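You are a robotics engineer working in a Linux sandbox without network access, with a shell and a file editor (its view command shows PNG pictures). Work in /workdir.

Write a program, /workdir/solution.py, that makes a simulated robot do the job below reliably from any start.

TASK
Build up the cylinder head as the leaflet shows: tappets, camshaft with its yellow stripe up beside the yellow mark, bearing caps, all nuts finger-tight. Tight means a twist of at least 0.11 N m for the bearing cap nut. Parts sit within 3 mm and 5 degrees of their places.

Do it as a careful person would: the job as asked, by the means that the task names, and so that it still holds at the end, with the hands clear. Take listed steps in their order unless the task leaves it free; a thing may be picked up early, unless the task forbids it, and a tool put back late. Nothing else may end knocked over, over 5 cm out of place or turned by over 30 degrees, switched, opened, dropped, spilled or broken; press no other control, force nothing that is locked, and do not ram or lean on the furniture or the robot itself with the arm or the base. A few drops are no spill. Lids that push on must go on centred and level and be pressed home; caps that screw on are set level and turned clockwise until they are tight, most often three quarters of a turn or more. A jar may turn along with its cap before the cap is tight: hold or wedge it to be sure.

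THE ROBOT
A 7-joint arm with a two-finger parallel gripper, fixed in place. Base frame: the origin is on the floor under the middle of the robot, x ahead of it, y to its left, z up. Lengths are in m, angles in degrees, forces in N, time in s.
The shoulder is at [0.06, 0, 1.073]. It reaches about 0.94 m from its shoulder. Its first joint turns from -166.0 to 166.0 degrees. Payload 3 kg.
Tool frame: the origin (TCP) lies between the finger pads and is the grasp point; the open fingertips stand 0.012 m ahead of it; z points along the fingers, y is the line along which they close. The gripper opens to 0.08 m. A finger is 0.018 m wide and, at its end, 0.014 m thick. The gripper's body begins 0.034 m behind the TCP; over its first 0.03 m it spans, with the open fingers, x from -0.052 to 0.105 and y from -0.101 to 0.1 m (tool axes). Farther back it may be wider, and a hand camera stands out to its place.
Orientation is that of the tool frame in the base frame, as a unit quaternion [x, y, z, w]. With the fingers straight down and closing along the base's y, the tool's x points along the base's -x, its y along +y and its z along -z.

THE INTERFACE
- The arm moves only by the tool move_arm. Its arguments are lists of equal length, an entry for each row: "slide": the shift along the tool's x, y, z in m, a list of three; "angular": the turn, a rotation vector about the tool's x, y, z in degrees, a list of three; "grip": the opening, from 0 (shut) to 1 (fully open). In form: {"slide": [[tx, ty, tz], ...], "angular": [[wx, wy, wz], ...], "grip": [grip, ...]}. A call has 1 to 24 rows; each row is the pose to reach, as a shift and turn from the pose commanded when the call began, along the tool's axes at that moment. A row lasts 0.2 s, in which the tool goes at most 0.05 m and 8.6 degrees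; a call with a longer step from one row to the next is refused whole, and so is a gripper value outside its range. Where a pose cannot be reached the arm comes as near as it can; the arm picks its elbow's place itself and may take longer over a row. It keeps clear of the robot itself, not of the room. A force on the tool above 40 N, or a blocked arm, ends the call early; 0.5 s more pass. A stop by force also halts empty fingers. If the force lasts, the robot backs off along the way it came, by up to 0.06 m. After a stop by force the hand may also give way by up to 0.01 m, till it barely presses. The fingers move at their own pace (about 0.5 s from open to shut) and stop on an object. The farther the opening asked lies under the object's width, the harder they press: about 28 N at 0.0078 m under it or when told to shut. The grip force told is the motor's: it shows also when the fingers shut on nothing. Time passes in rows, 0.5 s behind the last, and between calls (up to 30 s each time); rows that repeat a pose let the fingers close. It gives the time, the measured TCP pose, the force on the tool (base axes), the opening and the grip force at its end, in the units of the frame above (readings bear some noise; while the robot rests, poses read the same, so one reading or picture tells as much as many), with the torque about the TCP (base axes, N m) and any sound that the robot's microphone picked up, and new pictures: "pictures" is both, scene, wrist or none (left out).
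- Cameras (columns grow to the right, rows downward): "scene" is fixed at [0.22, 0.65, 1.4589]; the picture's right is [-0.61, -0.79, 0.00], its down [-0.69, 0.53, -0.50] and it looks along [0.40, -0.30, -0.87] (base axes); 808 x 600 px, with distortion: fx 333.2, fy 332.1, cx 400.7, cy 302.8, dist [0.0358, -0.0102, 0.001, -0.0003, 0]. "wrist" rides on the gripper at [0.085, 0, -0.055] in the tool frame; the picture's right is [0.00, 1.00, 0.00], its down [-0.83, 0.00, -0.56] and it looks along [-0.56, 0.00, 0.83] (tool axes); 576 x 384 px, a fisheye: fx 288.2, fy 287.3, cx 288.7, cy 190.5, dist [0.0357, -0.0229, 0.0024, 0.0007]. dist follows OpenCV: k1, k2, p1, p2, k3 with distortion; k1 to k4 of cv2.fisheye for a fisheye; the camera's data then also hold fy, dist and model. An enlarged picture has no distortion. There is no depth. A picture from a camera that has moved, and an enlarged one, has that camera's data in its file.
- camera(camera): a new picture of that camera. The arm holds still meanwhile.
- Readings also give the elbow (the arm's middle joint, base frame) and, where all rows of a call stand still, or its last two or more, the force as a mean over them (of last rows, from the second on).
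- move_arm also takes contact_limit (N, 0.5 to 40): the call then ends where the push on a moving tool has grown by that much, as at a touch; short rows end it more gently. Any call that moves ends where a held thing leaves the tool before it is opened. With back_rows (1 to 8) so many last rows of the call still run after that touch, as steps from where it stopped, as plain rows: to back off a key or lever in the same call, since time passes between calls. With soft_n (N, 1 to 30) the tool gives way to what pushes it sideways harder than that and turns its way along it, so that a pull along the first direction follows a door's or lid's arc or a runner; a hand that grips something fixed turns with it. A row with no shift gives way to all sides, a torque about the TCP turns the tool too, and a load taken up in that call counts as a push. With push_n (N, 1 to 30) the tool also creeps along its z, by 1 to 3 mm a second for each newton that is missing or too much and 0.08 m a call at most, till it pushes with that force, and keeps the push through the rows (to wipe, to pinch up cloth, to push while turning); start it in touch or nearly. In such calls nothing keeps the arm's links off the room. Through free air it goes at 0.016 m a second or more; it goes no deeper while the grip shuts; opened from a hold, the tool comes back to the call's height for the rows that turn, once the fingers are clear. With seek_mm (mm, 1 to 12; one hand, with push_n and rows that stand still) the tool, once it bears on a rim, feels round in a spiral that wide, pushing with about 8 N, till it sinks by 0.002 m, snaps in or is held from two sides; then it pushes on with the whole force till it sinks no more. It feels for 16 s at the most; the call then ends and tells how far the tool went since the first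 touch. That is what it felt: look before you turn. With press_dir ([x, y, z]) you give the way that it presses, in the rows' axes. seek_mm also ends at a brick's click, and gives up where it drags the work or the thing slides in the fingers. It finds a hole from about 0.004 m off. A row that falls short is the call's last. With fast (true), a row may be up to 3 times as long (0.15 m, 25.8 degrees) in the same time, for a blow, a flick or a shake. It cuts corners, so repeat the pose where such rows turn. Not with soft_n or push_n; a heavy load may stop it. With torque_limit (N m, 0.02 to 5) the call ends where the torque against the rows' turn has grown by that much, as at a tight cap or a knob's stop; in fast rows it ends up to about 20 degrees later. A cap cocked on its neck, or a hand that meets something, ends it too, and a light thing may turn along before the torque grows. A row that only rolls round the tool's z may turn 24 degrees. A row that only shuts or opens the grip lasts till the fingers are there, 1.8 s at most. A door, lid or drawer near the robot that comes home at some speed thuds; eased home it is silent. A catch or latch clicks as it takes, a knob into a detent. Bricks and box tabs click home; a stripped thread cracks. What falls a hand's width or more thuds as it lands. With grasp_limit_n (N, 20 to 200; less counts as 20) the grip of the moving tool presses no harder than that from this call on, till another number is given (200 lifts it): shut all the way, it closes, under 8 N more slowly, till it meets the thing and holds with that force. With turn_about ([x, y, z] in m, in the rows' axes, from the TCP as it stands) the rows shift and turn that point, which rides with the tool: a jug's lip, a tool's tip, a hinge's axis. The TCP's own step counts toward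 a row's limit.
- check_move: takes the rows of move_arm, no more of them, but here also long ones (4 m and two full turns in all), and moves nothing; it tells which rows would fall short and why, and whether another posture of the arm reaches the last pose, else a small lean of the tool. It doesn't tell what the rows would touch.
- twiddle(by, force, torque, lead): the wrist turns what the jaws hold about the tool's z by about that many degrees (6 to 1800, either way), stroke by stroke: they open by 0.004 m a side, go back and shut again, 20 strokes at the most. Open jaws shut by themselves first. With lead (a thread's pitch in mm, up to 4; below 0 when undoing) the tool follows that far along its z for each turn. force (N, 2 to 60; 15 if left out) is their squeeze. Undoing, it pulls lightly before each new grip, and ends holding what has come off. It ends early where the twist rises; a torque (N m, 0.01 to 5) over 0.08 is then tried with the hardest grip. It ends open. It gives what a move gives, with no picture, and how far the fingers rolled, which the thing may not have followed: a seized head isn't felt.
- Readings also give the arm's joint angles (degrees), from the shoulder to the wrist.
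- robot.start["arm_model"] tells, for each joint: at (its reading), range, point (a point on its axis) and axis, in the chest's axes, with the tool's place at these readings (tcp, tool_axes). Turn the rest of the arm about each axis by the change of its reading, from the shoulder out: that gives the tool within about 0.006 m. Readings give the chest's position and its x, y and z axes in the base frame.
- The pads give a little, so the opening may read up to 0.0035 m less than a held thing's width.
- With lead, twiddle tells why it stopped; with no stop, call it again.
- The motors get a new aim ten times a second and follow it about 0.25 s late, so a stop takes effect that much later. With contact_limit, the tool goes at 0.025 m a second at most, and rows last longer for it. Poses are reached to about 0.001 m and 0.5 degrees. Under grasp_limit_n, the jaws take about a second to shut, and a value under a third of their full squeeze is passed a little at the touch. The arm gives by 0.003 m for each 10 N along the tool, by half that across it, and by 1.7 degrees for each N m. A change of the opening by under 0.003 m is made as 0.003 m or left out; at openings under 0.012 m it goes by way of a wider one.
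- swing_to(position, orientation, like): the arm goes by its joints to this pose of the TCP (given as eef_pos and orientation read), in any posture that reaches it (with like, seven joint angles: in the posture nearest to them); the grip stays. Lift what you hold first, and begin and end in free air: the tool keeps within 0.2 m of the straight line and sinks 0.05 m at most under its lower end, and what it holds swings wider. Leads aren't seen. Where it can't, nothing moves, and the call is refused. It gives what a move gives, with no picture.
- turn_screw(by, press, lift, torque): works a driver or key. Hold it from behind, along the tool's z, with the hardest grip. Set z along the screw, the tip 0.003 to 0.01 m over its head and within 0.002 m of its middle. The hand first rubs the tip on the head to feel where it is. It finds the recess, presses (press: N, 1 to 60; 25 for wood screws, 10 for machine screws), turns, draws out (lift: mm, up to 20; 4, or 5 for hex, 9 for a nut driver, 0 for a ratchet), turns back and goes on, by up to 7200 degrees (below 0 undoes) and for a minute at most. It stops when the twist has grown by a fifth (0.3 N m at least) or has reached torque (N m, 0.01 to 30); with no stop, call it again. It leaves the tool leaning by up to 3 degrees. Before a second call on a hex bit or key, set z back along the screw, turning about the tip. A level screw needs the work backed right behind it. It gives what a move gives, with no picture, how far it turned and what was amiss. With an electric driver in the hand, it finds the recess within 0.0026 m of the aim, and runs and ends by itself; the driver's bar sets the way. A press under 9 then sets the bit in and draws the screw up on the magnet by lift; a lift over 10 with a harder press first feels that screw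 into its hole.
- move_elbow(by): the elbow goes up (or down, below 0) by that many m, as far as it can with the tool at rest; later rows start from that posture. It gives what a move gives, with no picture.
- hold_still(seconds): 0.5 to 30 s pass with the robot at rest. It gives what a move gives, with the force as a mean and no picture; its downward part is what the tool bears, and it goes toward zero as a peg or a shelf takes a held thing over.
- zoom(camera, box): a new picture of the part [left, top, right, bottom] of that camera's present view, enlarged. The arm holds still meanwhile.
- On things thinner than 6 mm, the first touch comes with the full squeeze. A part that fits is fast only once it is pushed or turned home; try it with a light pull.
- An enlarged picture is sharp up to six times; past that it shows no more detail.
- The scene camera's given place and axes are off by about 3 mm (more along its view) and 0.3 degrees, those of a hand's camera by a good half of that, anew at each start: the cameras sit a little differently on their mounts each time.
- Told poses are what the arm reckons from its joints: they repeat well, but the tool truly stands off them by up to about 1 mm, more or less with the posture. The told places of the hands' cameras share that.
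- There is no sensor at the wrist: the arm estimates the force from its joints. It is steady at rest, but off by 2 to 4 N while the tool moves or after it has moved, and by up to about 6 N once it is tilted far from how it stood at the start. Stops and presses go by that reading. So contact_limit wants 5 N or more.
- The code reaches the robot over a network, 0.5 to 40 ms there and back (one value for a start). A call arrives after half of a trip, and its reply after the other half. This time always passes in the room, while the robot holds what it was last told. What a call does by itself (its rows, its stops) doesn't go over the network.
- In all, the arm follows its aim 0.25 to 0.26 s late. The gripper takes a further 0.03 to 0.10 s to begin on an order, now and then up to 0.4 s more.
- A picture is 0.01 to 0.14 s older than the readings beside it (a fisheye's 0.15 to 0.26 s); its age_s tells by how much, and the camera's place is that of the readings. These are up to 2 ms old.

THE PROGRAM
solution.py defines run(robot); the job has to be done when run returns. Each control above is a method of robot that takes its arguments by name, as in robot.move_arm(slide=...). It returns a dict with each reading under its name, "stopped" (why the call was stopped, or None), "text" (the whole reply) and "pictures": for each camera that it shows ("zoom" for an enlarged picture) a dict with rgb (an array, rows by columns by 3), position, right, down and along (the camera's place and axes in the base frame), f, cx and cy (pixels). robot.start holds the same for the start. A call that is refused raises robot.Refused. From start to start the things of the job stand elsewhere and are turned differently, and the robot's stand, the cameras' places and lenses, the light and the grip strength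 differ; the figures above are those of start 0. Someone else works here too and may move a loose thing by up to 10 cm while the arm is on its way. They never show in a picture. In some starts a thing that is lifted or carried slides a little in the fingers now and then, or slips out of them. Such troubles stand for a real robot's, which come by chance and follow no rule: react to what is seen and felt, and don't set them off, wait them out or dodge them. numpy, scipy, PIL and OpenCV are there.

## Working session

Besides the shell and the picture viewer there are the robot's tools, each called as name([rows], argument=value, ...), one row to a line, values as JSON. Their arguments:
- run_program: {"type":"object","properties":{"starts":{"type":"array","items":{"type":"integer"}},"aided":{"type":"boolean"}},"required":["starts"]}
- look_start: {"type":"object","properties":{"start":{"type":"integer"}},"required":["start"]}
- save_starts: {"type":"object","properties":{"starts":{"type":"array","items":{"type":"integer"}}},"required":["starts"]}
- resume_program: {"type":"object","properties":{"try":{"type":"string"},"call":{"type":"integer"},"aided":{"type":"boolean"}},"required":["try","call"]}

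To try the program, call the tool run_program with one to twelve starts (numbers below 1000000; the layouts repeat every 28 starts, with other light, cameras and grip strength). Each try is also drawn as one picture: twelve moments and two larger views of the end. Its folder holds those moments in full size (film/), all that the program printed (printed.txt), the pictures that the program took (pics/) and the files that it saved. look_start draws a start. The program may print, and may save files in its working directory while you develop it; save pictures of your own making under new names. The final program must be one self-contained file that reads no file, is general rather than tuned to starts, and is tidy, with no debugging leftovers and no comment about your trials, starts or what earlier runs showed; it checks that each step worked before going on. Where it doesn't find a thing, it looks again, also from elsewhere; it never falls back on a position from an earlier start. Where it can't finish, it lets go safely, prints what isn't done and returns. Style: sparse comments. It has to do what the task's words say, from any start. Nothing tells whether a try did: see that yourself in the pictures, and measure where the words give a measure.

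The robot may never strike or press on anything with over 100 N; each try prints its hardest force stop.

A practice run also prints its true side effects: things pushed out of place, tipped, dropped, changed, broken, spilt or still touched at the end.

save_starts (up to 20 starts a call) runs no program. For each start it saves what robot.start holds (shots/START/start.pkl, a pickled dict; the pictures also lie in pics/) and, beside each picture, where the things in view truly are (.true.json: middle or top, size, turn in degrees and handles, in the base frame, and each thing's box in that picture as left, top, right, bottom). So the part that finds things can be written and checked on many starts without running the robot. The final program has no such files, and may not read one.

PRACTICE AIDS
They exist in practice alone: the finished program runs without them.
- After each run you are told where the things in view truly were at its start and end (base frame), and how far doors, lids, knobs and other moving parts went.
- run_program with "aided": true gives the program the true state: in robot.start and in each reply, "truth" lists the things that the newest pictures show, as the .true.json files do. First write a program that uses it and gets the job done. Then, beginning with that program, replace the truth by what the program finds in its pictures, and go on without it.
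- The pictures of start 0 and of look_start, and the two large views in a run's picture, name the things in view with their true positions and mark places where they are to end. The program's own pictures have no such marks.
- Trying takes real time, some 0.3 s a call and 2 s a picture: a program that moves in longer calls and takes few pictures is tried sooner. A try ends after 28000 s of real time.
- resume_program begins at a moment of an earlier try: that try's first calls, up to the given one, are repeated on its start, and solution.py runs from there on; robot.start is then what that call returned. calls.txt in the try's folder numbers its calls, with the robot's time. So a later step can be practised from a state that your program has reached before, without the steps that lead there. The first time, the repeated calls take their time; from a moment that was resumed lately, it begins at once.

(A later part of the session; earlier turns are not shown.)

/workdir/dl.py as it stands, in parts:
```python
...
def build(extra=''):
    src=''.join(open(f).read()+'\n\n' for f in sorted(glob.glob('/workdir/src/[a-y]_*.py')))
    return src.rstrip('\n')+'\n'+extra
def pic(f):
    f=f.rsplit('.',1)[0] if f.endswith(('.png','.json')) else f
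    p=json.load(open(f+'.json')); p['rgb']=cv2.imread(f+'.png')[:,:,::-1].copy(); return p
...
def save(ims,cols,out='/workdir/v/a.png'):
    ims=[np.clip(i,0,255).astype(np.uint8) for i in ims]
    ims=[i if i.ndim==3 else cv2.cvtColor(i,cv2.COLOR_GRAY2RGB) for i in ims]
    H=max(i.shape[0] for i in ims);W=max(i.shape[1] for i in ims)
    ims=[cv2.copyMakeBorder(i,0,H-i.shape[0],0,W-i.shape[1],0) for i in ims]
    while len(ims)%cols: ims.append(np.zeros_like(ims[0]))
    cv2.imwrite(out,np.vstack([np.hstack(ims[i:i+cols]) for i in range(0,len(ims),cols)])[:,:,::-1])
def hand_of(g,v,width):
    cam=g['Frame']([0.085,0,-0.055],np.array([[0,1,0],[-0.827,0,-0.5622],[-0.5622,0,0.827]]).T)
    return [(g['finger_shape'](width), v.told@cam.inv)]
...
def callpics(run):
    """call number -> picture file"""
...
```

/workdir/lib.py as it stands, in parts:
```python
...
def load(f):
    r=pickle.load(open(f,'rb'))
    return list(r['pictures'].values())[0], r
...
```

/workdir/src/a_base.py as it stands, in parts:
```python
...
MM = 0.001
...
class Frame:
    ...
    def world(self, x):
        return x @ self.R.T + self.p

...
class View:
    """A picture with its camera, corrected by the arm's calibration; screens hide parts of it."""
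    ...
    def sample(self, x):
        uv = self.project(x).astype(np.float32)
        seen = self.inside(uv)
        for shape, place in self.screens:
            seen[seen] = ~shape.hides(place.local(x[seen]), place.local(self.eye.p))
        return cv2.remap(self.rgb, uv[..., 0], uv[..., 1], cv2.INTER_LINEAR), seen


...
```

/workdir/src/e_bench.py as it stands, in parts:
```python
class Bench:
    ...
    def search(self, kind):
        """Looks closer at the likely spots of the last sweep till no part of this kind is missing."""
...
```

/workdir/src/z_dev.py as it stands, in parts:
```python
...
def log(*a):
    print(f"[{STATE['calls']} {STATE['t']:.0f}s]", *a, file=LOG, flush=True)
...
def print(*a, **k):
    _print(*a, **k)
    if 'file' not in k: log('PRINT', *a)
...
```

resume_program(try="019_start6", call=90, aided=true)

```text
start 6: the program ran to its end; ended at 1120 s after 520 calls; force stops 0; side effects: none; picture: runs/020_start6/film.png
truly, at the start (base frame, m): large silver tappet middle [0.224, 0.563, 0.757], turned -43.0 degrees; small black tappet middle [0.276, 0.514, 0.757], turned -43.0 degrees; large silver tappet middle [0.323, 0.563, 0.757], turned -43.0 degrees; small black tappet middle [0.27, 0.613, 0.757], turned -43.0 degrees; large silver tappet middle [0.317, 0.662, 0.757], turned -43.0 degrees; small black tappet middle [0.369, 0.613, 0.757], turned -43.0 degrees; camshaft middle [0.332, 0.27, 0.769], turned -53.0 degrees; bearing cap middle [0.707, 0.252, 0.754], turned -63.0 degrees; bearing cap middle [0.73, 0.203, 0.754], turned -68.0 degrees; bearing cap middle [0.753, 0.154, 0.754], turned -64.0 degrees; bearing cap nut middle [0.635, 0.219, 0.749], turned -65.0 degrees; bearing cap nut middle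 [0.59, 0.198, 0.749], turned -56.0 degrees; bearing cap nut middle [0.658, 0.17, 0.749], turned -48.0 degrees; bearing cap nut middle [0.612, 0.149, 0.749], turned -39.0 degrees; bearing cap nut middle [0.68, 0.121, 0.749], turned -31.0 degrees; bearing cap nut middle [0.635, 0.1, 0.749], turned -22.0 degrees
truly, at the end (base frame, m): large silver tappet middle [0.356, 0.467, 0.82], turned -67.0 degrees; large silver tappet middle [0.497, 0.326, 0.82], turned -69.0 degrees; small black tappet middle [0.397, 0.427, 0.82], turned -67.0 degrees; large silver tappet middle [0.426, 0.397, 0.82], turned -78.0 degrees; camshaft middle [0.436, 0.387, 0.848], turned -45.0 degrees; bearing cap middle [0.518, 0.305, 0.858], turned -44.0 degrees; bearing cap middle [0.447, 0.376, 0.858], turned -45.0 degrees; bearing cap middle [0.376, 0.447, 0.858], turned -45.0 degrees; bearing cap nut middle [0.501, 0.289, 0.874], turned -79.0 degrees; bearing cap nut middle [0.535, 0.322, 0.874], turned -87.0 degrees; bearing cap nut middle [0.393, 0.464, 0.874], turned -26.0 degrees; bearing cap nut middle [0.359, 0.43, 0.874], turned -79.0 degrees; bearing cap nut middle [0.464, 0.393, 0.874], turned -43.0 degrees; bearing cap nut middle [0.43, 0.359, 0.874], turned 41.0 degrees; cylinder head leaflet middle [0.724, 0.503, 0.873], turned -45.0 degrees; camshaft rest middle [0.34, 0.256, 0.754], turned -53.0 degrees
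real 885 cpu 9 loose 0 fitted 16
```

```bash
cd /workdir && grep -v "share 0.[0-4]" runs/020_start6/log.txt | sed -e 's/: the force on the tool changed.*//' | awk '/STEP 5/{f=1} /STEP 8/{f=0} f' | cut -c1-230
```

```text
[28 228s] STEP 5 small tappet ['small tappet', 129] call 118
[29 232s]   mv 14  [0.2745, 0.5163, 0.811] F [-0.7, -0.9, 1.5] Mz 0.39 w 0.0435 0.0 j7 -25.2 elb 1.26  
[30 232s]    zoom
[30 232s] fit small tappet [274.6, 514.1, 755.9] yaw 0.00 tilt 0.0 moved [1.1, -0.8, 0.0] [0.0, 0.0, 0.0] share 0.74 err [-1.4, 0.1, -1.1] yaw 3.0 true tilt 0
[31 233s]   mv 3  [0.2747, 0.5147, 0.7902] F [-1.2, -3.0, 0.7] Mz 0.49 w 0.0435 0.0 j7 -24.0 elb 1.25  
[32 235s]   mv 8 {'contact_limit': 6.0} [0.2746, 0.5148, 0.7655] F [0.1, -2.5, 1.4] Mz 0.42 w 0.0435 0.1 j7 -22.7 elb 1.23  
[33 237s]   mv 3  [0.2743, 0.5146, 0.766] F [0.1, -2.8, -0.7] Mz 0.48 w 0.0269 35.0 j7 -22.7 elb 1.23  
[34 238s]   mv 5  [0.2745, 0.5148, 0.7961] F [-0.9, -2.4, 0.0] Mz 0.26 w 0.0269 34.8 j7 -24.4 elb 1.25  
[35 242s]   mv 14  [0.1351, 0.4913, 0.7877] F [1.1, -1.2, 0.3] Mz 0.31 w 0.0269 35.1 j7 -18.1 elb 1.27  
[36 242s]    zoom
[36 242s] fit small tappet [135.5, 490.7, 778.6] yaw 154.01 tilt 0.4 moved [-0.1, -0.4, 1.0] [0.2, 0.3, 0.0] share 0.84 err [-1.5, -0.3, -0.4] yaw 3.0 true tilt 0
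[36 242s] fit small tappet [135.0, 490.9, 777.0] yaw 154.00 tilt 1.6 moved [-0.6, -0.2, 2.4] [-0.7, -1.5, -0.0] share 0.64 err [-2.0, -0.1, -2.0] yaw 3.0 true tilt 0
[36 242s] fit small tappet [134.9, 490.9, 771.7] yaw 154.01 tilt 0.7 moved [-0.7, -0.2, 0.1] [0.3, 0.5, 0.0] share 0.5 err [-2.1, -0.1, -7.3] yaw 3.0 true tilt 0
[37 243s]   mv 3  [0.1346, 0.4914, 0.7693] F [0.9, -3.0, 0.4] Mz 0.47 w 0.0269 35.1 j7 -16.9 elb 1.26  
[38 244s]   mv 4 {'contact_limit': 5} [0.1346, 0.4919, 0.7623] F [-0.4, -2.1, 0.5] Mz 0.37 w 0.0269 35.1 j7 -16.5 elb 1.26 STOP stopped in row 4
[39 245s]   mv 3  [0.1346, 0.4919, 0.7622] F [-0.1, -2.0, 0.0] Mz 0.37 w 0.0389 0.1 j7 -16.5 elb 1.26  
[40 246s]   mv 4  [0.1343, 0.4917, 0.8069] F [0.5, -1.3, -2.5] Mz 0.05 w 0.0389 0.0 j7 -19.7 elb 1.29  
[41 250s]   mv 15  [0.1358, 0.4913, 0.8119] F [-0.3, -0.9, 0.8] Mz 0.03 w 0.0439 0.0 j7 -64.3 elb 1.32  
[42 250s]    zoom
[42 250s] fit small tappet [134.1, 491.3, 751.9] yaw 153.92 tilt 0.0 moved [-0.0, -0.1, 0.0] [0.0, 0.0, 0.0] share 0.73 err [-1.9, 0.3, -1.1] yaw 2.9 true tilt 0
[43 251s]   mv 3  [0.1342, 0.4911, 0.7917] F [1.0, -2.5, 2.2] Mz 0.14 w 0.0439 0.1 j7 -62.3 elb 1.31  
[44 253s]   mv 8 {'contact_limit': 6.0} [0.1339, 0.4913, 0.7672] F [1.5, -2.0, 0.7] Mz 0.08 w 0.0439 0.1 j7 -59.1 elb 1.29  
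[45 254s]   mv 3  [0.1339, 0.4913, 0.7672] F [1.6, -1.8, 0.7] Mz 0.08 w 0.0269 34.7 j7 -59.1 elb 1.29  
[46 256s]   mv 5  [0.1337, 0.4913, 0.7968] F [-0.7, -1.2, -0.2] Mz -0.12 w 0.0269 35.2 j7 -62.4 elb 1.31  
[47 261s]   mv 21  [0.5369, 0.2861, 0.8661] F [-0.2, -2.1, 1.7] Mz 0.06 w 0.0269 35.3 j7 -88.5 elb 1.33  
[48 261s]    zoom
[48 261s] fit small tappet [536.5, 284.9, 851.4] yaw 135.22 tilt 1.0 moved [-0.6, -1.1, 0.6] [0.8, 0.8, -0.0] share 0.62 err [-1.5, 0.9, -0.6] yaw 3.2 true tilt 0
[48 261s] fit small tappet [536.5, 284.9, 851.3] yaw 135.22 tilt 1.0 moved [-0.6, -1.0, 3.5] [0.8, 0.8, -0.0] share 0.61 err [-1.5, 0.9, -0.7] yaw 3.2 true tilt 0
[49 262s]   mv 3  [0.5369, 0.286, 0.8551] F [-0.2, -1.2, 0.5] Mz 0.19 w 0.0269 35.0 j7 -86.4 elb 1.33  
[50 263s]   mv 4 {'contact_limit': 6.0} [0.5367, 0.2869, 0.848] F [1.7, -1.9, -0.3] Mz 0.08 w 0.0269 34.6 j7 -85.8 elb 1.33 STOP stopped in row 4
[51 281s]   mv 3 {'push_n': 8.0, 'seek_mm': 3.0} [0.5361, 0.286, 0.8366] F [13.0, 5.0, 6.4] Mz 0.1 w 0.0269 34.9 j7 -88.1 elb 1.32  ['the tool went since the first touch: [-0.0005, -0.0007, 0.0]']
[52 283s]   mv 3  [0.536, 0.286, 0.8368] F [1.1, -0.8, 1.0] Mz 0.06 w 0.0399 0.3 j7 -88.1 elb 1.32  
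[53 284s]   mv 4  [0.5325, 0.2846, 0.8727] F [-0.4, -1.6, 0.6] Mz 0.0 w 0.0399 0.1 j7 -91.2 elb 1.34  
[54 284s]    zoom
[54 284s] fit small tappet [536.8, 285.3, 819.8] yaw 135.12 tilt 0.3 moved [0.5, -0.1, 0.9] [0.2, 0.2, 0.0] share 0.92 err [-1.2, 0.3, -0.2] yaw 1.1 true tilt 0
[54 284s] fit small tappet [537.0, 285.2, 819.9] yaw 135.12 tilt 0.2 moved [-0.1, -0.2, 0.0] [0.2, 0.1, 0.0] share 0.92 err [-1.0, 0.2, -0.1] yaw 1.1 true tilt 0
[54 284s] fit small tappet [537.2, 285.0, 820.2] yaw 135.12 tilt 0.1 moved [-0.5, 0.3, -0.7] [-0.0, -0.1, 0.0] share 0.91 err [-0.8, -0.0, 0.2] yaw 1.1 true tilt 0
[54 284s] STEP 6 camshaft () call 144
[55 287s]   mv 13  [0.334, 0.2985, 0.9762] F [0.2, -1.9, 0.5] Mz 0.07 w 0.0399 0.0 j7 -21.6 elb 1.39  
[56 287s]    zoom
[56 287s] fit camshaft [339.5, 258.2, 768.1] yaw -53.01 tilt 0.2 moved [0.7, 0.6, 0.2] [-0.0, -0.2, -0.0] share 0.75 err [-2.1, 1.0, -1.0] yaw -0.0 true tilt 0
[57 289s]   mv 6  [0.254, 0.4118, 0.8959] F [-1.6, -0.9, 0.4] Mz 0.26 w 0.0399 0.2 j7 2.6 elb 1.34  
[58 289s]    zoom
[58 289s] fit camshaft [339.7, 258.0, 768.0] yaw -52.92 tilt 0.1 moved [0.1, -0.3, -0.1] [0.3, 0.2, 0.1] share 0.63 err [-2.0, 0.7, -1.0] yaw 0.1 true tilt 0
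[59 293s]   mv 14  [0.3189, 0.2823, 0.8174] F [0.8, -2.1, 0.8] Mz 0.14 w 0.0428 0.0 j7 -2.6 elb 1.32  
[60 293s]    zoom
[60 293s] fit camshaft [339.5, 257.9, 768.2] yaw -52.88 tilt 0.3 moved [-0.1, -0.1, 0.3] [-0.0, 0.0, 0.0] share 0.68 err [-2.1, 0.7, -0.7] yaw 0.1 true tilt 0
[61 294s]   mv 3  [0.3198, 0.2817, 0.798] F [0.1, -3.3, 1.4] Mz 0.27 w 0.0428 0.1 j7 0.1 elb 1.3  
[62 296s]   mv 8 {'contact_limit': 6.0} [0.3191, 0.2811, 0.7729] F [-0.3, -2.0, 1.6] Mz 0.29 w 0.0428 0.0 j7 3.1 elb 1.27  
[63 298s]   mv 3  [0.3191, 0.281, 0.7731] F [1.1, -2.2, 1.5] Mz 0.13 w 0.0296 35.0 j7 3.4 elb 1.27  
[64 299s]   mv 5  [0.3196, 0.2819, 0.8028] F [-1.2, -1.4, -7.5] Mz 0.02 w 0.0296 34.6 j7 -0.5 elb 1.3  
[65 302s]   mv 11  [0.4223, 0.3964, 0.8977] F [1.9, -1.1, -3.9] Mz 0.18 w 0.0296 35.0 j7 -37.9 elb 1.31  
[66 302s]    camera
[66 302s] fit camshaft [444.2, 375.5, 892.2] yaw -44.81 tilt 0.5 moved [-0.4, 1.0, 0.2] [0.0, -0.6, -0.1] share 0.7 err [-2.2, 1.7, -1.6] yaw 0.2 true tilt 1
[66 302s] fit camshaft [444.2, 375.5, 892.2] yaw -44.82 tilt 0.5 moved [-0.5, 1.0, -2.8] [0.0, -0.6, -0.1] share 0.71 err [-2.2, 1.8, -1.7] yaw 0.2 true tilt 1
[67 303s]   mv 3  [0.4241, 0.3971, 0.8706] F [-0.1, -2.2, -7.0] Mz 0.17 w 0.0296 34.9 j7 -34.3 elb 1.3  
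[68 304s]   mv 3  [0.4236, 0.397, 0.8688] F [2.2, -1.3, -7.0] Mz 0.11 w 0.0296 34.6 j7 -34.0 elb 1.3  
[69 306s]   mv 7 {'contact_limit': 8} [0.4238, 0.3976, 0.8526] F [0.6, -1.4, -3.7] Mz 0.09 w 0.0296 35.0 j7 -31.8 elb 1.29 STOP stopped in row 7
[70 308s]   mv 3  [0.4238, 0.3976, 0.8526] F [0.3, -2.1, 1.7] Mz 0.17 w 0.0418 0.1 j7 -31.8 elb 1.29  
[71 309s]   mv 5  [0.4238, 0.3972, 0.8975] F [-0.4, -3.0, 1.0] Mz 0.07 w 0.0418 0.1 j7 -38.4 elb 1.32  
[72 312s]   mv 12  [0.438, 0.4177, 1.0563] F [-1.5, -2.6, 0.0] Mz 0.09 w 0.0418 0.1 j7 -12.9 elb 1.31  
[73 312s]    zoom
[73 312s] fit camshaft [446.6, 376.5, 848.1] yaw -44.81 tilt 0.5 moved [-0.8, -0.7, 0.7] [-0.0, -0.5, 0.1] share 0.61 err [-0.8, 0.7, -0.1] yaw 0.2 true tilt 1
[74 314s]   mv 6  [0.3444, 0.5163, 0.9763] F [-1.0, -2.4, 2.1] Mz 0.06 w 0.0418 0.1 j7 0.8 elb 1.26  
[75 314s]    zoom
[75 314s] fit camshaft [446.4, 376.5, 847.3] yaw -44.78 tilt 0.6 moved [-0.1, 0.0, -0.8] [-0.1, -0.1, 0.0] share 0.61 err [-0.9, 0.7, -0.9] yaw 0.2 true tilt 1
[75 314s] STEP 7 bearing cap [0] call 165
[76 319s]   mv 20  [0.7285, 0.2039, 0.8096] F [2.4, -1.7, 1.7] Mz 0.1 w 0.0798 0.1 j7 -67.9 elb 1.17  
[77 319s]    zoom
[77 319s] fit bearing cap [728.7, 204.7, 752.9] yaw -67.87 tilt 0.0 moved [-0.6, 0.2, 0.0] [0.0, 0.0, -0.2] share 0.67 err [-1.3, 1.7, -1.1] yaw 0.1 true tilt 0
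[78 320s]   mv 3  [0.728, 0.2043, 0.787] F [0.1, -2.4, 3.9] Mz 0.14 w 0.0798 0.0 j7 -67.6 elb 1.16  
[79 322s]   mv 7 {'contact_limit': 6.0} [0.7291, 0.2046, 0.7643] F [0.6, -2.0, 2.3] Mz 0.22 w 0.0798 0.2 j7 -67.6 elb 1.15  
[80 323s]   mv 3  [0.729, 0.2044, 0.7645] F [-0.6, -1.9, 2.5] Mz 0.15 w 0.0668 34.8 j7 -67.3 elb 1.15  
[81 325s]   mv 5  [0.729, 0.2047, 0.7945] F [0.5, -2.1, 0.6] Mz -0.07 w 0.0668 35.9 j7 -67.4 elb 1.16  
[82 328s]   mv 17  [0.4458, 0.3763, 0.9128] F [1.4, -2.7, 1.5] Mz 0.06 w 0.0668 35.0 j7 -56.2 elb 1.3  
[83 328s]    zoom
[83 328s] fit bearing cap [444.6, 376.7, 900.8] yaw 135.08 tilt 0.6 moved [-0.9, 0.2, -0.4] [-0.3, -0.3, 0.0] share 0.57 err [-2.4, 1.7, -1.2] yaw 0.1 true tilt 0
[84 330s]   mv 3  [0.4465, 0.3757, 0.9041] F [1.1, -4.4, 2.5] Mz 0.11 w 0.0668 34.9 j7 -56.1 elb 1.29  
[85 331s]   mv 10 {'contact_limit': 6.0} [0.4464, 0.3762, 0.8961] F [-2.0, 0.3, -0.6] Mz -0.05 w 0.0668 34.7 j7 -55.8 elb 1.29 STOP stopped in row 4
[86 335s]   mv 3 {'push_n': 8.0, 'seek_mm': 3.0} [0.4455, 0.3775, 0.8688] F [3.0, 0.2, 0.4] Mz 0.09 w 0.0668 35.2 j7 -54.0 elb 1.28 STOP stopped in row 3: it sank and bears again, or is held from two sides; the commanded pose is n
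[87 336s]   mv 3  [0.4455, 0.3775, 0.8688] F [2.1, -0.2, 0.9] Mz 0.06 w 0.0798 0.0 j7 -54.0 elb 1.28  
[88 338s]   mv 4  [0.4454, 0.3773, 0.914] F [-1.2, -0.6, 0.1] Mz -0.11 w 0.0798 0.1 j7 -56.9 elb 1.3  
[89 338s]    zoom
[89 338s] fit bearing cap [444.7, 377.9, 856.4] yaw 135.12 tilt 0.2 moved [-0.2, 0.9, -0.5] [-0.1, 0.1, 0.0] share 0.78 err [-2.3, 0.9, -2.6] yaw 0.1 true tilt 0
[89 338s] fit bearing cap [444.7, 377.9, 856.5] yaw 135.14 tilt 0.2 moved [-0.9, 0.8, -1.4] [-0.2, -0.0, 0.0] share 0.77 err [-2.3, 0.9, -2.5] yaw 0.1 true tilt 0
[89 338s] fit bearing cap [445.3, 376.2, 858.4] yaw 135.13 tilt 0.6 moved [-0.3, 0.5, -0.5] [-0.5, -0.4, 0.0] share 0.69 err [-1.7, -0.8, -0.6] yaw 0.1 true tilt 0
```

View /workdir/runs/020_start6/film.png

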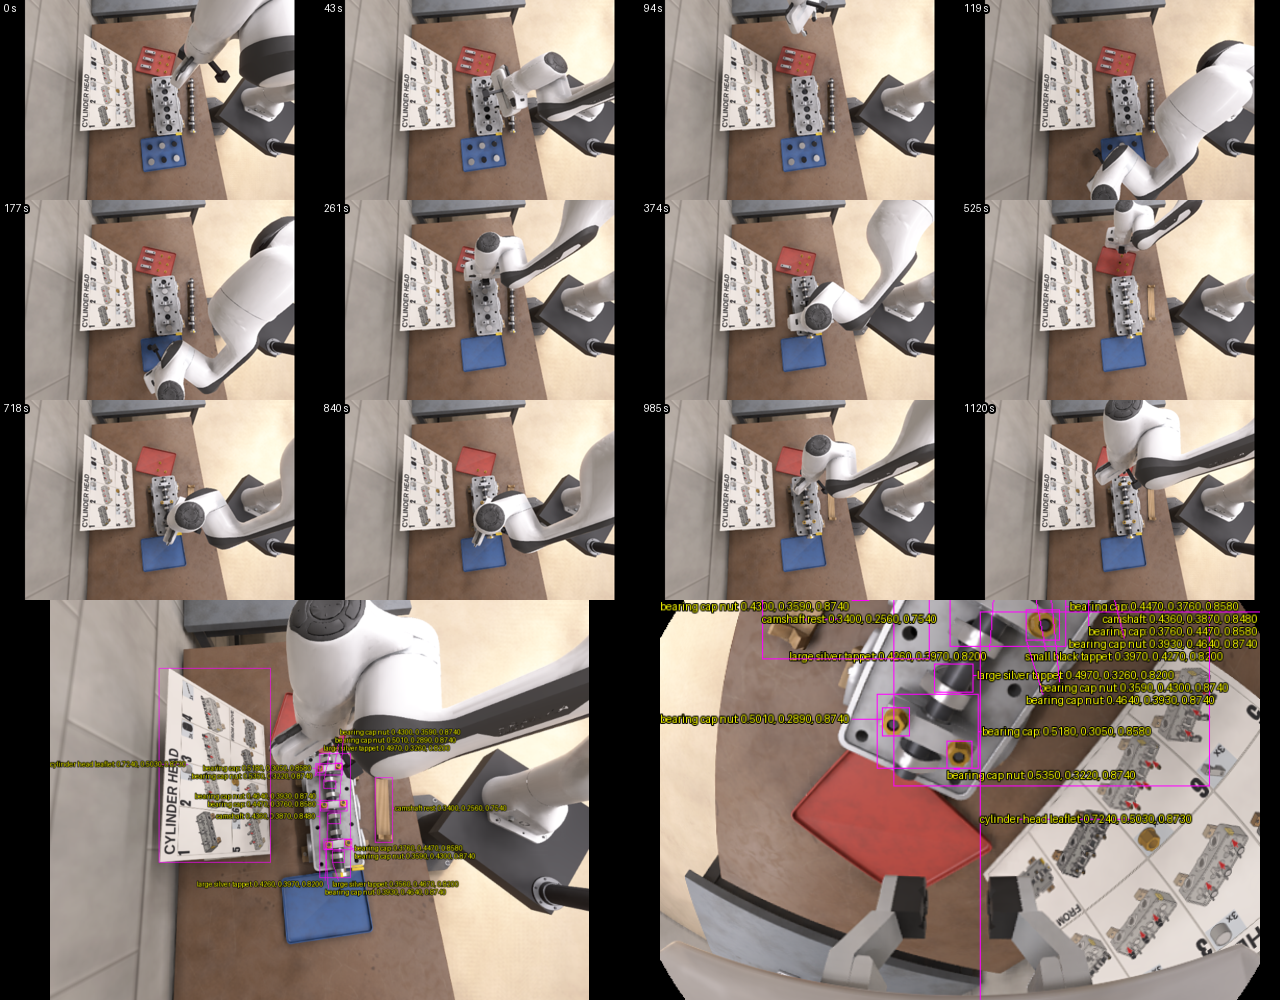

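```bash
cd /workdir && grep -v "share 0.[0-4]" runs/020_start6/log.txt | sed -e 's/: the force on the tool changed.*//' | awk '/STEP 10/{f=1} /STEP 11/{f=0} f' | cut -c1-200; grep -E "STEP|seek_mm" runs/020_start6/log.txt | cut -c1-220
```

```text
[117 399s] STEP 10 nut [0, -24] call 207
[118 402s]   mv 15  [0.6336, 0.1002, 0.8029] F [-0.8, -2.9, 2.2] Mz 0.04 w 0.0288 0.0 j7 -36.5 elb 1.26  
[119 402s]    zoom
[119 402s] fit nut [633.7, 100.6, 748.4] yaw 8.41 tilt 0.0 moved [-0.4, 0.5, 0.0] [0.0, 0.0, 0.3] share 0.83 err [-1.3, 0.6, -0.6] yaw 0.4 true tilt 0
[120 404s]   mv 4  [0.634, 0.1, 0.7757] F [0.3, -2.6, -0.6] Mz 0.08 w 0.0288 0.0 j7 -26.1 elb 1.25  
[121 406s]   mv 6 {'contact_limit': 6.0} [0.6337, 0.1009, 0.7581] F [0.3, -0.6, 2.8] Mz 0.2 w 0.0288 0.0 j7 -24.7 elb 1.24  
[122 407s]   mv 3  [0.6337, 0.1009, 0.7582] F [0.5, -0.6, 2.9] Mz 0.19 w 0.0124 34.7 j7 -24.7 elb 1.24  
[123 408s]   mv 5  [0.6337, 0.1006, 0.7888] F [-1.1, -1.2, 0.1] Mz -0.09 w 0.0124 34.8 j7 -26.5 elb 1.26  
[124 412s]   mv 16  [0.4287, 0.3602, 0.9068] F [1.4, -0.7, 2.3] Mz 0.14 w 0.0124 34.7 j7 -58.5 elb 1.32  
[125 412s]    zoom
[125 412s] fit nut [428.0, 359.9, 897.8] yaw 134.73 tilt 0.4 moved [-1.0, -0.1, 0.8] [0.2, 0.2, 0.0] share 0.84 err [-1.0, -0.1, -0.2] yaw 0.7 true tilt 0
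[126 413s]   mv 3  [0.4294, 0.3594, 0.8964] F [1.1, -0.5, 1.9] Mz 0.13 w 0.0124 35.3 j7 -58.0 elb 1.32  
[127 414s]   mv 4 {'contact_limit': 6.0} [0.4297, 0.3598, 0.8902] F [0.1, -0.8, 3.7] Mz 0.18 w 0.0124 34.9 j7 -57.6 elb 1.32 STOP stopped in row 4
[128 421s]   mv 3 {'push_n': 8.0, 'seek_mm': 3.0} [0.4297, 0.3598, 0.8901] F [-0.1, -0.2, 2.3] Mz 0.18 w 0.0124 35.0 j7 -58.1 elb 1.32 STOP stopped in row 3: it sank and bears again, or is held from t
[129 422s]   mv 3  [0.4297, 0.3598, 0.8901] F [0.0, -0.7, 2.3] Mz 0.19 w 0.0233 0.0 j7 -58.1 elb 1.32  
[130 423s]   mv 3  [0.4291, 0.3599, 0.9247] F [-1.2, -1.6, 0.7] Mz -0.24 w 0.0233 0.1 j7 -60.9 elb 1.33  
[131 423s]    zoom
[131 423s] fit nut [429.2, 359.1, 882.1] yaw 135.30 tilt 0.1 moved [-0.2, 0.4, -0.8] [-0.1, 0.1, 0.2] share 0.79 err [-0.8, 0.1, 1.1] yaw 0.3 true tilt 0
[131 423s] fit nut [428.8, 359.5, 881.5] yaw 135.21 tilt 0.2 moved [0.1, 0.1, -0.4] [0.1, 0.2, 0.1] share 0.82 err [-1.2, 0.5, 0.5] yaw 0.2 true tilt 0
[131 423s] fit nut [428.5, 359.9, 880.9] yaw 135.20 tilt 0.3 moved [0.5, -0.2, 1.0] [0.1, 0.3, 0.1] share 0.83 err [-1.5, 0.9, -0.1] yaw 0.2 true tilt 0
[132 426s]   mv 10  [0.4294, 0.3592, 0.9028] F [1.1, -1.1, 3.3] Mz 0.18 w 0.0233 0.1 j7 -113.0 elb 1.29  
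[133 427s]   mv 5 {'contact_limit': 6.0} [0.4284, 0.3588, 0.8911] F [1.5, -2.9, 3.7] Mz 0.15 w 0.0233 0.1 j7 -112.7 elb 1.28  
[134 428s]   mv 3  [0.4284, 0.3589, 0.8911] F [1.4, -2.6, 3.5] Mz 0.15 w 0.0124 34.7 j7 -112.7 elb 1.28  
[135 431s]   mv 11  [0.4312, 0.3588, 0.8902] F [7.9, -0.4, 0.6] Mz 0.05 w 0.0124 35.4 j7 82.9 elb 1.36  
[136 433s]   mv 3  [0.4312, 0.3588, 0.8902] F [0.8, -0.7, 1.0] Mz 0.03 w 0.0233 0.0 j7 83.0 elb 1.36  
[137 436s]   mv 12  [0.4286, 0.3593, 0.8905] F [0.3, -1.5, 0.0] Mz 0.0 w 0.0233 0.0 j7 -131.9 elb 1.28  
[138 437s]   mv 3  [0.4291, 0.3586, 0.8905] F [2.2, -2.6, -0.1] Mz 0.03 w 0.0124 34.9 j7 -131.8 elb 1.28  
[139 440s]   mv 11  [0.431, 0.3593, 0.8894] F [5.2, -0.7, 1.0] Mz 0.14 w 0.0124 35.0 j7 64.1 elb 1.36  
[140 441s]   mv 3  [0.431, 0.3592, 0.8894] F [-0.3, -2.1, 0.8] Mz 0.06 w 0.0233 0.1 j7 64.4 elb 1.36  
[141 444s]   mv 9  [0.4289, 0.3586, 0.8891] F [-1.5, -2.0, 0.1] Mz 0.03 w 0.0233 0.0 j7 -95.3 elb 1.3  
[142 445s]   mv 3  [0.4282, 0.3595, 0.8892] F [-1.4, -0.3, -0.1] Mz 0.08 w 0.0124 34.9 j7 -95.2 elb 1.3  
[143 448s]   mv 11  [0.4308, 0.3583, 0.8884] F [5.8, -3.9, 0.0] Mz 0.1 w 0.0124 34.9 j7 102.1 elb 1.36  
[144 450s]   mv 3  [0.4308, 0.3583, 0.8884] F [1.4, -1.6, -0.1] Mz 0.06 w 0.0233 0.1 j7 102.2 elb 1.36  
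[145 452s]   mv 12  [0.4291, 0.3589, 0.8882] F [0.1, -2.3, 1.0] Mz 0.09 w 0.0233 0.1 j7 -112.1 elb 1.28  
[146 454s]   mv 3  [0.4287, 0.3591, 0.8881] F [-1.9, -2.5, 2.5] Mz 0.05 w 0.0124 34.7 j7 -112.0 elb 1.28  
[147 456s]   mv 11  [0.4308, 0.3589, 0.8873] F [6.0, -2.2, 1.1] Mz 0.13 w 0.0124 34.7 j7 84.0 elb 1.36  
[148 458s]   mv 3  [0.4308, 0.359, 0.8873] F [-1.1, -1.8, 1.4] Mz 0.05 w 0.0233 0.0 j7 84.1 elb 1.36  
[149 461s]   mv 12  [0.4289, 0.3587, 0.8876] F [1.8, -1.2, 1.9] Mz -0.03 w 0.0233 0.1 j7 -131.0 elb 1.27  
[150 462s]   mv 3  [0.4289, 0.3587, 0.8876] F [2.0, -2.0, 1.8] Mz -0.03 w 0.0124 35.3 j7 -131.0 elb 1.27  
[151 465s]   mv 11  [0.431, 0.3591, 0.8867] F [5.4, -0.6, 0.6] Mz 0.07 w 0.0124 34.9 j7 65.8 elb 1.36  
[152 467s]   mv 3  [0.4311, 0.3591, 0.8867] F [0.4, -2.9, 1.2] Mz 0.09 w 0.0233 0.1 j7 66.0 elb 1.36  
[153 469s]   mv 9  [0.4284, 0.3593, 0.8866] F [-0.1, -3.0, 2.0] Mz 0.12 w 0.0233 0.1 j7 -94.1 elb 1.29  
[154 470s]   mv 3  [0.4285, 0.3595, 0.8866] F [0.3, -1.1, 1.7] Mz 0.09 w 0.0124 35.1 j7 -94.1 elb 1.29  
[155 473s]   mv 11  [0.4308, 0.3582, 0.8857] F [5.6, -3.0, 0.8] Mz 0.08 w 0.0124 34.7 j7 102.2 elb 1.36  
[156 475s]   mv 3  [0.4308, 0.3582, 0.8857] F [0.0, -3.1, 0.8] Mz 0.06 w 0.0233 0.1 j7 102.4 elb 1.36  
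[157 478s]   mv 12  [0.4292, 0.3587, 0.8864] F [-0.1, -2.6, 2.3] Mz 0.03 w 0.0233 0.1 j7 -113.0 elb 1.28  
[158 479s]   mv 3  [0.4289, 0.3591, 0.8864] F [1.2, -4.1, 2.5] Mz 0.05 w 0.0124 35.0 j7 -112.8 elb 1.28  
[159 482s]   mv 11  [0.4307, 0.3589, 0.8853] F [5.5, -0.4, 0.8] Mz 0.05 w 0.0124 35.2 j7 83.3 elb 1.36  
[160 484s]   mv 3  [0.4307, 0.3589, 0.8853] F [-1.0, -0.3, 1.1] Mz 0.08 w 0.0233 0.1 j7 83.4 elb 1.36  
[161 486s]   mv 12  [0.4289, 0.3589, 0.8853] F [1.6, -4.0, 0.8] Mz 0.08 w 0.0233 0.0 j7 -131.4 elb 1.27  
[162 488s]   mv 3  [0.429, 0.3588, 0.8853] F [2.0, -4.4, 0.4] Mz 0.06 w 0.0124 34.8 j7 -131.4 elb 1.27  
[163 490s]   mv 11  [0.4309, 0.3592, 0.8842] F [3.7, 0.2, 0.6] Mz 0.05 w 0.0124 34.9 j7 64.2 elb 1.36  
[164 492s]   mv 3  [0.4309, 0.3591, 0.8842] F [-1.3, -2.0, 0.3] Mz 0.02 w 0.0233 0.0 j7 64.4 elb 1.36  
[165 494s]   mv 9  [0.4284, 0.3591, 0.8841] F [0.6, -1.8, 1.1] Mz 0.03 w 0.0233 0.1 j7 -95.4 elb 1.3  
[166 496s]   mv 3  [0.4284, 0.3594, 0.8841] F [0.8, -0.8, 1.0] Mz 0.09 w 0.0124 34.7 j7 -95.4 elb 1.3  
[167 497s]   mv 3  [0.4288, 0.3601, 0.8839] F [1.3, 3.7, 1.7] Mz 0.1 w 0.0124 34.9 j7 -68.8 elb 1.32  
[168 498s]   mv 3  [0.4293, 0.3607, 0.8839] F [0.2, 2.9, 0.1] Mz 0.05 w 0.0124 35.1 j7 -42.3 elb 1.33  
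[169 499s]   mv 3  [0.4301, 0.3607, 0.8836] F [4.3, 3.9, 1.8] Mz 0.07 w 0.0124 34.8 j7 -16.3 elb 1.34  
[170 500s]   mv 3  [0.4308, 0.3605, 0.8837] F [4.3, 2.8, 2.7] Mz 0.1 w 0.0124 35.2 j7 10.0 elb 1.35  
[171 501s]   mv 3  [0.4311, 0.3598, 0.8835] F [6.1, 1.9, 1.9] Mz 0.13 w 0.0124 34.8 j7 36.5 elb 1.35  
[172 502s]   mv 3  [0.4315, 0.3592, 0.8834] F [3.5, -0.2, 1.9] Mz 0.02 w 0.0124 35.3 j7 63.7 elb 1.36  
[173 504s]   mv 3  [0.431, 0.3585, 0.8831] F [6.4, -0.3, 1.0] Mz 0.05 w 0.0124 35.0 j7 92.1 elb 1.36  
[174 505s]   mv 3  [0.4311, 0.3584, 0.8831] F [-0.3, -1.9, 0.9] Mz 0.11 w 0.0233 0.0 j7 92.3 elb 1.36  
[175 508s]   mv 12  [0.429, 0.3589, 0.8834] F [-0.7, -1.2, 0.3] Mz 0.08 w 0.0233 0.0 j7 -123.3 elb 1.29  
[176 509s]   mv 3  [0.429, 0.3589, 0.8834] F [-0.8, -1.0, 0.3] Mz 0.09 w 0.0124 35.4 j7 -123.3 elb 1.29  
[177 510s]   mv 3  [0.4288, 0.3594, 0.8832] F [-0.1, -2.8, 1.6] Mz 0.03 w 0.0124 34.9 j7 -95.6 elb 1.3  
[178 512s]   mv 3  [0.4289, 0.3599, 0.8831] F [2.2, -0.4, 1.9] Mz 0.07 w 0.0124 34.8 j7 -68.9 elb 1.32  
[179 513s]   mv 3  [0.4295, 0.3603, 0.883] F [2.3, 0.6, 2.5] Mz 0.01 w 0.0124 34.7 j7 -42.2 elb 1.33  
[180 514s]   mv 3  [0.43, 0.3604, 0.8828] F [3.8, 2.8, 0.7] Mz 0.14 w 0.0124 35.3 j7 -16.3 elb 1.34  
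[181 515s]   mv 3  [0.4303, 0.3602, 0.8829] F [3.5, 2.4, 1.2] Mz 0.13 w 0.0124 34.8 j7 10.2 elb 1.35  
[182 516s]   mv 3  [0.4306, 0.3598, 0.8828] F [4.7, 1.7, 2.4] Mz 0.1 w 0.0124 34.8 j7 36.7 elb 1.35  
[183 517s]   mv 3  [0.4291, 0.3594, 0.8826] F [2.5, 0.1, 1.2] Mz 0.25 w 0.0137 34.8 j7 63.4 elb 1.36  
[184 518s]   mv 3  [0.4284, 0.3586, 0.8826] F [2.1, -0.8, 1.2] Mz 0.17 w 0.0235 0.0 j7 63.4 elb 1.36  
[185 519s]   mv 3  [0.4285, 0.359, 0.9177] F [0.0, -2.6, 1.6] Mz 0.13 w 0.0235 0.0 j7 58.6 elb 1.37  
[186 519s]    zoom
[186 519s] fit nut [428.1, 359.7, 874.0] yaw 131.56 tilt 0.2 moved [0.1, -0.3, 0.1] [0.1, -0.2, -3.6] share 0.81 err [-1.9, 0.7, -0.0] yaw 0.6 true tilt 0
[186 519s] fit nut [428.1, 359.7, 873.9] yaw -168.59 tilt 0.2 moved [0.1, 0.4, 0.0] [0.0, -0.2, 6.3] share 0.83 err [-1.9, 0.7, -0.1] yaw 0.4 true tilt 0
[186 519s] fit nut [428.4, 359.7, 873.6] yaw 131.57 tilt 0.3 moved [-0.3, -0.4, 0.7] [0.1, -0.3, -3.5] share 0.79 err [-1.6, 0.7, -0.4] yaw 0.6 true tilt 0
[1 0s] STEP 3 small tappet ['small tappet', -71] call 91
[12 207s]   mv 3 {'push_n': 8.0, 'seek_mm': 3.0} [0.3952, 0.4281, 0.8365] F [-2.7, -11.0, 7.1] Mz 0.0 w 0.0269 34.5 j7 -63.1 elb 1.32  ['the tool went since the first touch: [0.0001, 0.0004, 0.0001]']
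[15 210s] STEP 4 small tappet ['small tappet', 29] call 105
[28 228s] STEP 5 small tappet ['small tappet', 129] call 118
[51 281s]   mv 3 {'push_n': 8.0, 'seek_mm': 3.0} [0.5361, 0.286, 0.8366] F [13.0, 5.0, 6.4] Mz 0.1 w 0.0269 34.9 j7 -88.1 elb 1.32  ['the tool went since the first touch: [-0.0005, -0.0007, 0.0]']
[54 284s] STEP 6 camshaft () call 144
[75 314s] STEP 7 bearing cap [0] call 165
[86 335s]   mv 3 {'push_n': 8.0, 'seek_mm': 3.0} [0.4455, 0.3775, 0.8688] F [3.0, 0.2, 0.4] Mz 0.09 w 0.0668 35.2 j7 -54.0 elb 1.28 STOP stopped in row 3: it sank and bears again, or is held from two sides; the commanded
[89 338s] STEP 8 bearing cap [-100] call 179
[100 374s]   mv 3 {'push_n': 8.0, 'seek_mm': 3.0} [0.3758, 0.4479, 0.8689] F [0.2, -2.2, 8.1] Mz -0.01 w 0.0668 35.3 j7 -45.8 elb 1.28  ['the tool went since the first touch: [0.0003, 0.0007, -0.0003]']
[103 377s] STEP 9 bearing cap [100] call 193
[114 396s]   mv 3 {'push_n': 8.0, 'seek_mm': 3.0} [0.5168, 0.3066, 0.8701] F [0.7, -1.3, 3.7] Mz 0.16 w 0.0668 35.1 j7 -67.1 elb 1.29 STOP stopped in row 3: it sank and bears again, or is held from two sides; the command
[117 399s] STEP 10 nut [0, -24] call 207
[128 421s]   mv 3 {'push_n': 8.0, 'seek_mm': 3.0} [0.4297, 0.3598, 0.8901] F [-0.1, -0.2, 2.3] Mz 0.18 w 0.0124 35.0 j7 -58.1 elb 1.32 STOP stopped in row 3: it sank and bears again, or is held from two sides; the comman
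[186 519s] STEP 11 nut [0, 24] call 276
[197 542s]   mv 3 {'push_n': 8.0, 'seek_mm': 3.0} [0.4629, 0.3935, 0.8904] F [0.7, -2.4, 0.2] Mz 0.14 w 0.0124 34.7 j7 -63.0 elb 1.31 STOP stopped in row 3: it sank and bears again, or is held from two sides; the command
[253 643s] STEP 12 nut [-100, -24] call 343
[264 665s]   mv 3 {'push_n': 8.0, 'seek_mm': 3.0} [0.3582, 0.4309, 0.8908] F [-2.2, -2.9, 0.8] Mz 0.13 w 0.0124 35.2 j7 -59.9 elb 1.35 STOP stopped in row 3: it sank and bears again, or is held from two sides; the comman
[322 763s] STEP 13 nut [-100, 24] call 412
[333 787s]   mv 3 {'push_n': 8.0, 'seek_mm': 3.0} [0.3927, 0.4643, 0.8908] F [-2.0, -0.2, 2.1] Mz -0.03 w 0.0124 34.9 j7 -66.7 elb 1.34 STOP stopped in row 3: it sank and bears again, or is held from two sides; the comma
[385 880s] STEP 14 nut [100, -24] call 475
[397 903s]   mv 3 {'push_n': 8.0, 'seek_mm': 3.0} [0.4995, 0.2898, 0.8906] F [0.6, -1.6, 2.5] Mz 0.26 w 0.0124 35.3 j7 -92.0 elb 1.36 STOP stopped in row 3: it sank and bears again, or is held from two sides; the command
[455 1002s] STEP 15 nut [100, 24] call 545
[467 1026s]   mv 3 {'push_n': 8.0, 'seek_mm': 3.0} [0.5331, 0.3237, 0.8902] F [-2.4, -0.4, 0.8] Mz 0.19 w 0.0124 34.9 j7 -91.0 elb 1.34 STOP stopped in row 3: it sank and bears again, or is held from two sides; the comma
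```

```bash
cd /workdir && cat > t3.py <<'E'
from dl import *
import pickle,re
exec(build())
run=sys.argv[1]
st=pickle.load(open(f'runs/{run}/state.pkl','rb'))
class A: mount=st['mount']; white=st['white']
m=callpics(run)
ims=[]
for c in map(int,sys.argv[2:]):
    v=View(pic(m[c]),A)
    tool=hand_of(globals(),v,0.03)[0][1]
    ys=np.arange(-55,55.01,0.1); zs=np.arange(14,-16,-0.1)
    P=np.stack([np.full((len(zs),len(ys)),9.0),*np.meshgrid(ys,zs)],-1)*MM
    rgb,seen=v.sample(tool.world(P))
    g=rgb.mean(2); gx=np.abs(cv2.Sobel(cv2.GaussianBlur(g,(0,0),1.5),cv2.CV_32F,1,0))*cv2.erode(seen.astype(np.uint8),np.ones((9,9)))
    prof=np.minimum(gx[30:110],20).mean(0)
    sc=[(np.roll(prof,-k)*np.roll(prof,-k)[::-1]).sum() for k in range(-20,21)]
    print(c,'sym centre',(np.argmax(sc)-20)*0.1)
    im=rgb.copy(); im[:,550]=(0,255,0); im[20]=(0,255,0); im[140]=(0,255,0); ims.append(im)
save(ims,1)
E
python3 t3.py 018_start6 28 41 46 54 59 67
```

```text
28 sym centre 0.2
41 sym centre 0.1
46 sym centre 1.9000000000000001
54 sym centre 0.2
59 sym centre -0.7000000000000001
67 sym centre 0.1
```

View /workdir/v/a.png

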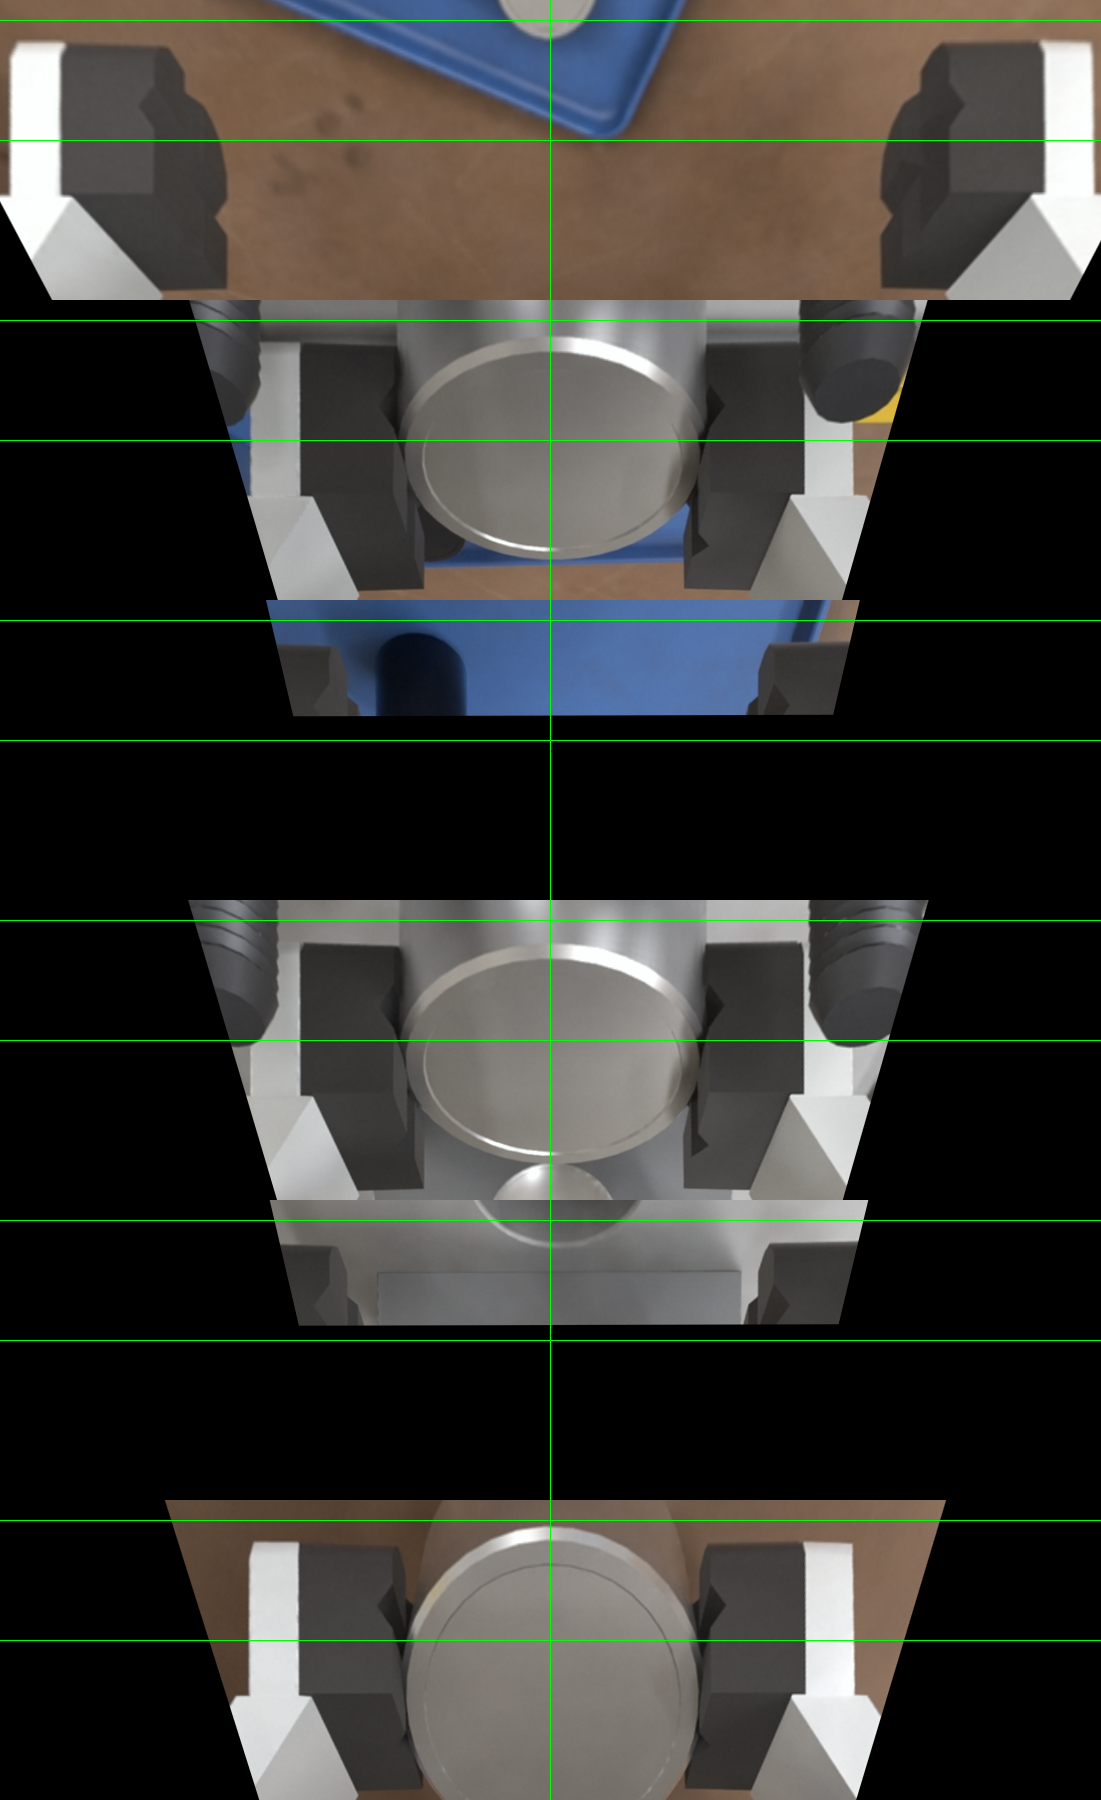

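```bash
cd /workdir && cat > t4.py <<'E'
from dl import *
import pickle,re
exec(build())
run=sys.argv[1]
m=callpics(run)
L=open(f'runs/{run}/log.txt').read().split('\n')
for c in sorted(m)[:40]:
    l=[x for x in L if x.startswith(f'[{c-1} ') and ' mv ' in x]
    if not l: continue
    p=np.array(eval(re.search(r'\] +mv \d+ +(\[.*?\])',l[0]).group(1)))
    P=pic(m[c])
    if 'zoom' in m[c]: 
        print(c,P.get('age_s'),np.round((np.array(P['position'])-p)/MM,1), round(np.linalg.norm(np.array(P['position'])-p)/MM,2))
print(P.keys()); print({k:v for k,v in P.items() if k!='rgb'})
print(np.hypot(85,55))
E
python3 t4.py 018_start6
```

```text
17 0.201 [-34.7 -31.7  90. ] 101.53
19 0.194 [-70.1  49.9  54.7] 101.96
21 0.2 [-24.8 -32.1  92.8] 101.28
23 0.207 [ 67.9 -49.6  55. ] 100.48
25 0.193 [25.5 37.7 90.1] 100.94
28 0.184 [-22.8 -57.1  80.6] 101.37
30 0.194 [-58.2 -21.8  80.6] 101.78
32 0.179 [-47.3  -7.9  89.8] 101.8
35 0.208 [ 82.7 -14.3  54.4] 100.02
41 0.186 [ 59.3 -60.2  54.4] 100.5
46 0.182 [ 60.2 -60.8  52.4] 100.33
48 0.206 [ 82.3 -15.1  54.8] 100.02
54 0.182 [ 59.6 -59.9  54.3] 100.44
59 0.189 [ 59.8 -61.5  52. ] 100.31
61 0.195 [ -1.3 -46.1  89.8] 100.95
67 0.204 [ 13.3 -44.5  90.1] 101.37
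73 0.205 [83.4 -3.8 55.3] 100.14
79 0.188 [ 58.9 -60.2  54.8] 100.48
84 0.182 [ 60.3 -61.2  52.2] 100.53
87 0.186 [-38.  -27.4  90.1] 101.55
89 0.208 [ 47.5 -69.5  54.8] 100.45
91 0.197 [-37.8 -27.7  90.1] 101.56
105 0.184 [-18.  -43.7  89.7] 101.39
109 0.181 [ 20.3 -41.2  89.7] 100.78
113 0.191 [ 17.8 -42.7  90. ] 101.19
dict_keys(['position', 'right', 'down', 'along', 'f', 'cx', 'cy', 'fy', 'dist', 'model', 'age_s', 'rgb'])
{'position': [0.1945, 0.5905, 1.16], 'right': [-0.0967, -0.9954, -0.0009], 'down': [-0.9787, 0.095, 0.182], 'along': [-0.181, 0.0185, -0.9833], 'f': 288.2, 'cx': 288.7, 'cy': 190.5, 'fy': 287.3, 'dist': [0.0357, -0.0229, 0.0024, 0.0007], 'model': 'fisheye', 'age_s': 0.187}
101.24228365658294
```

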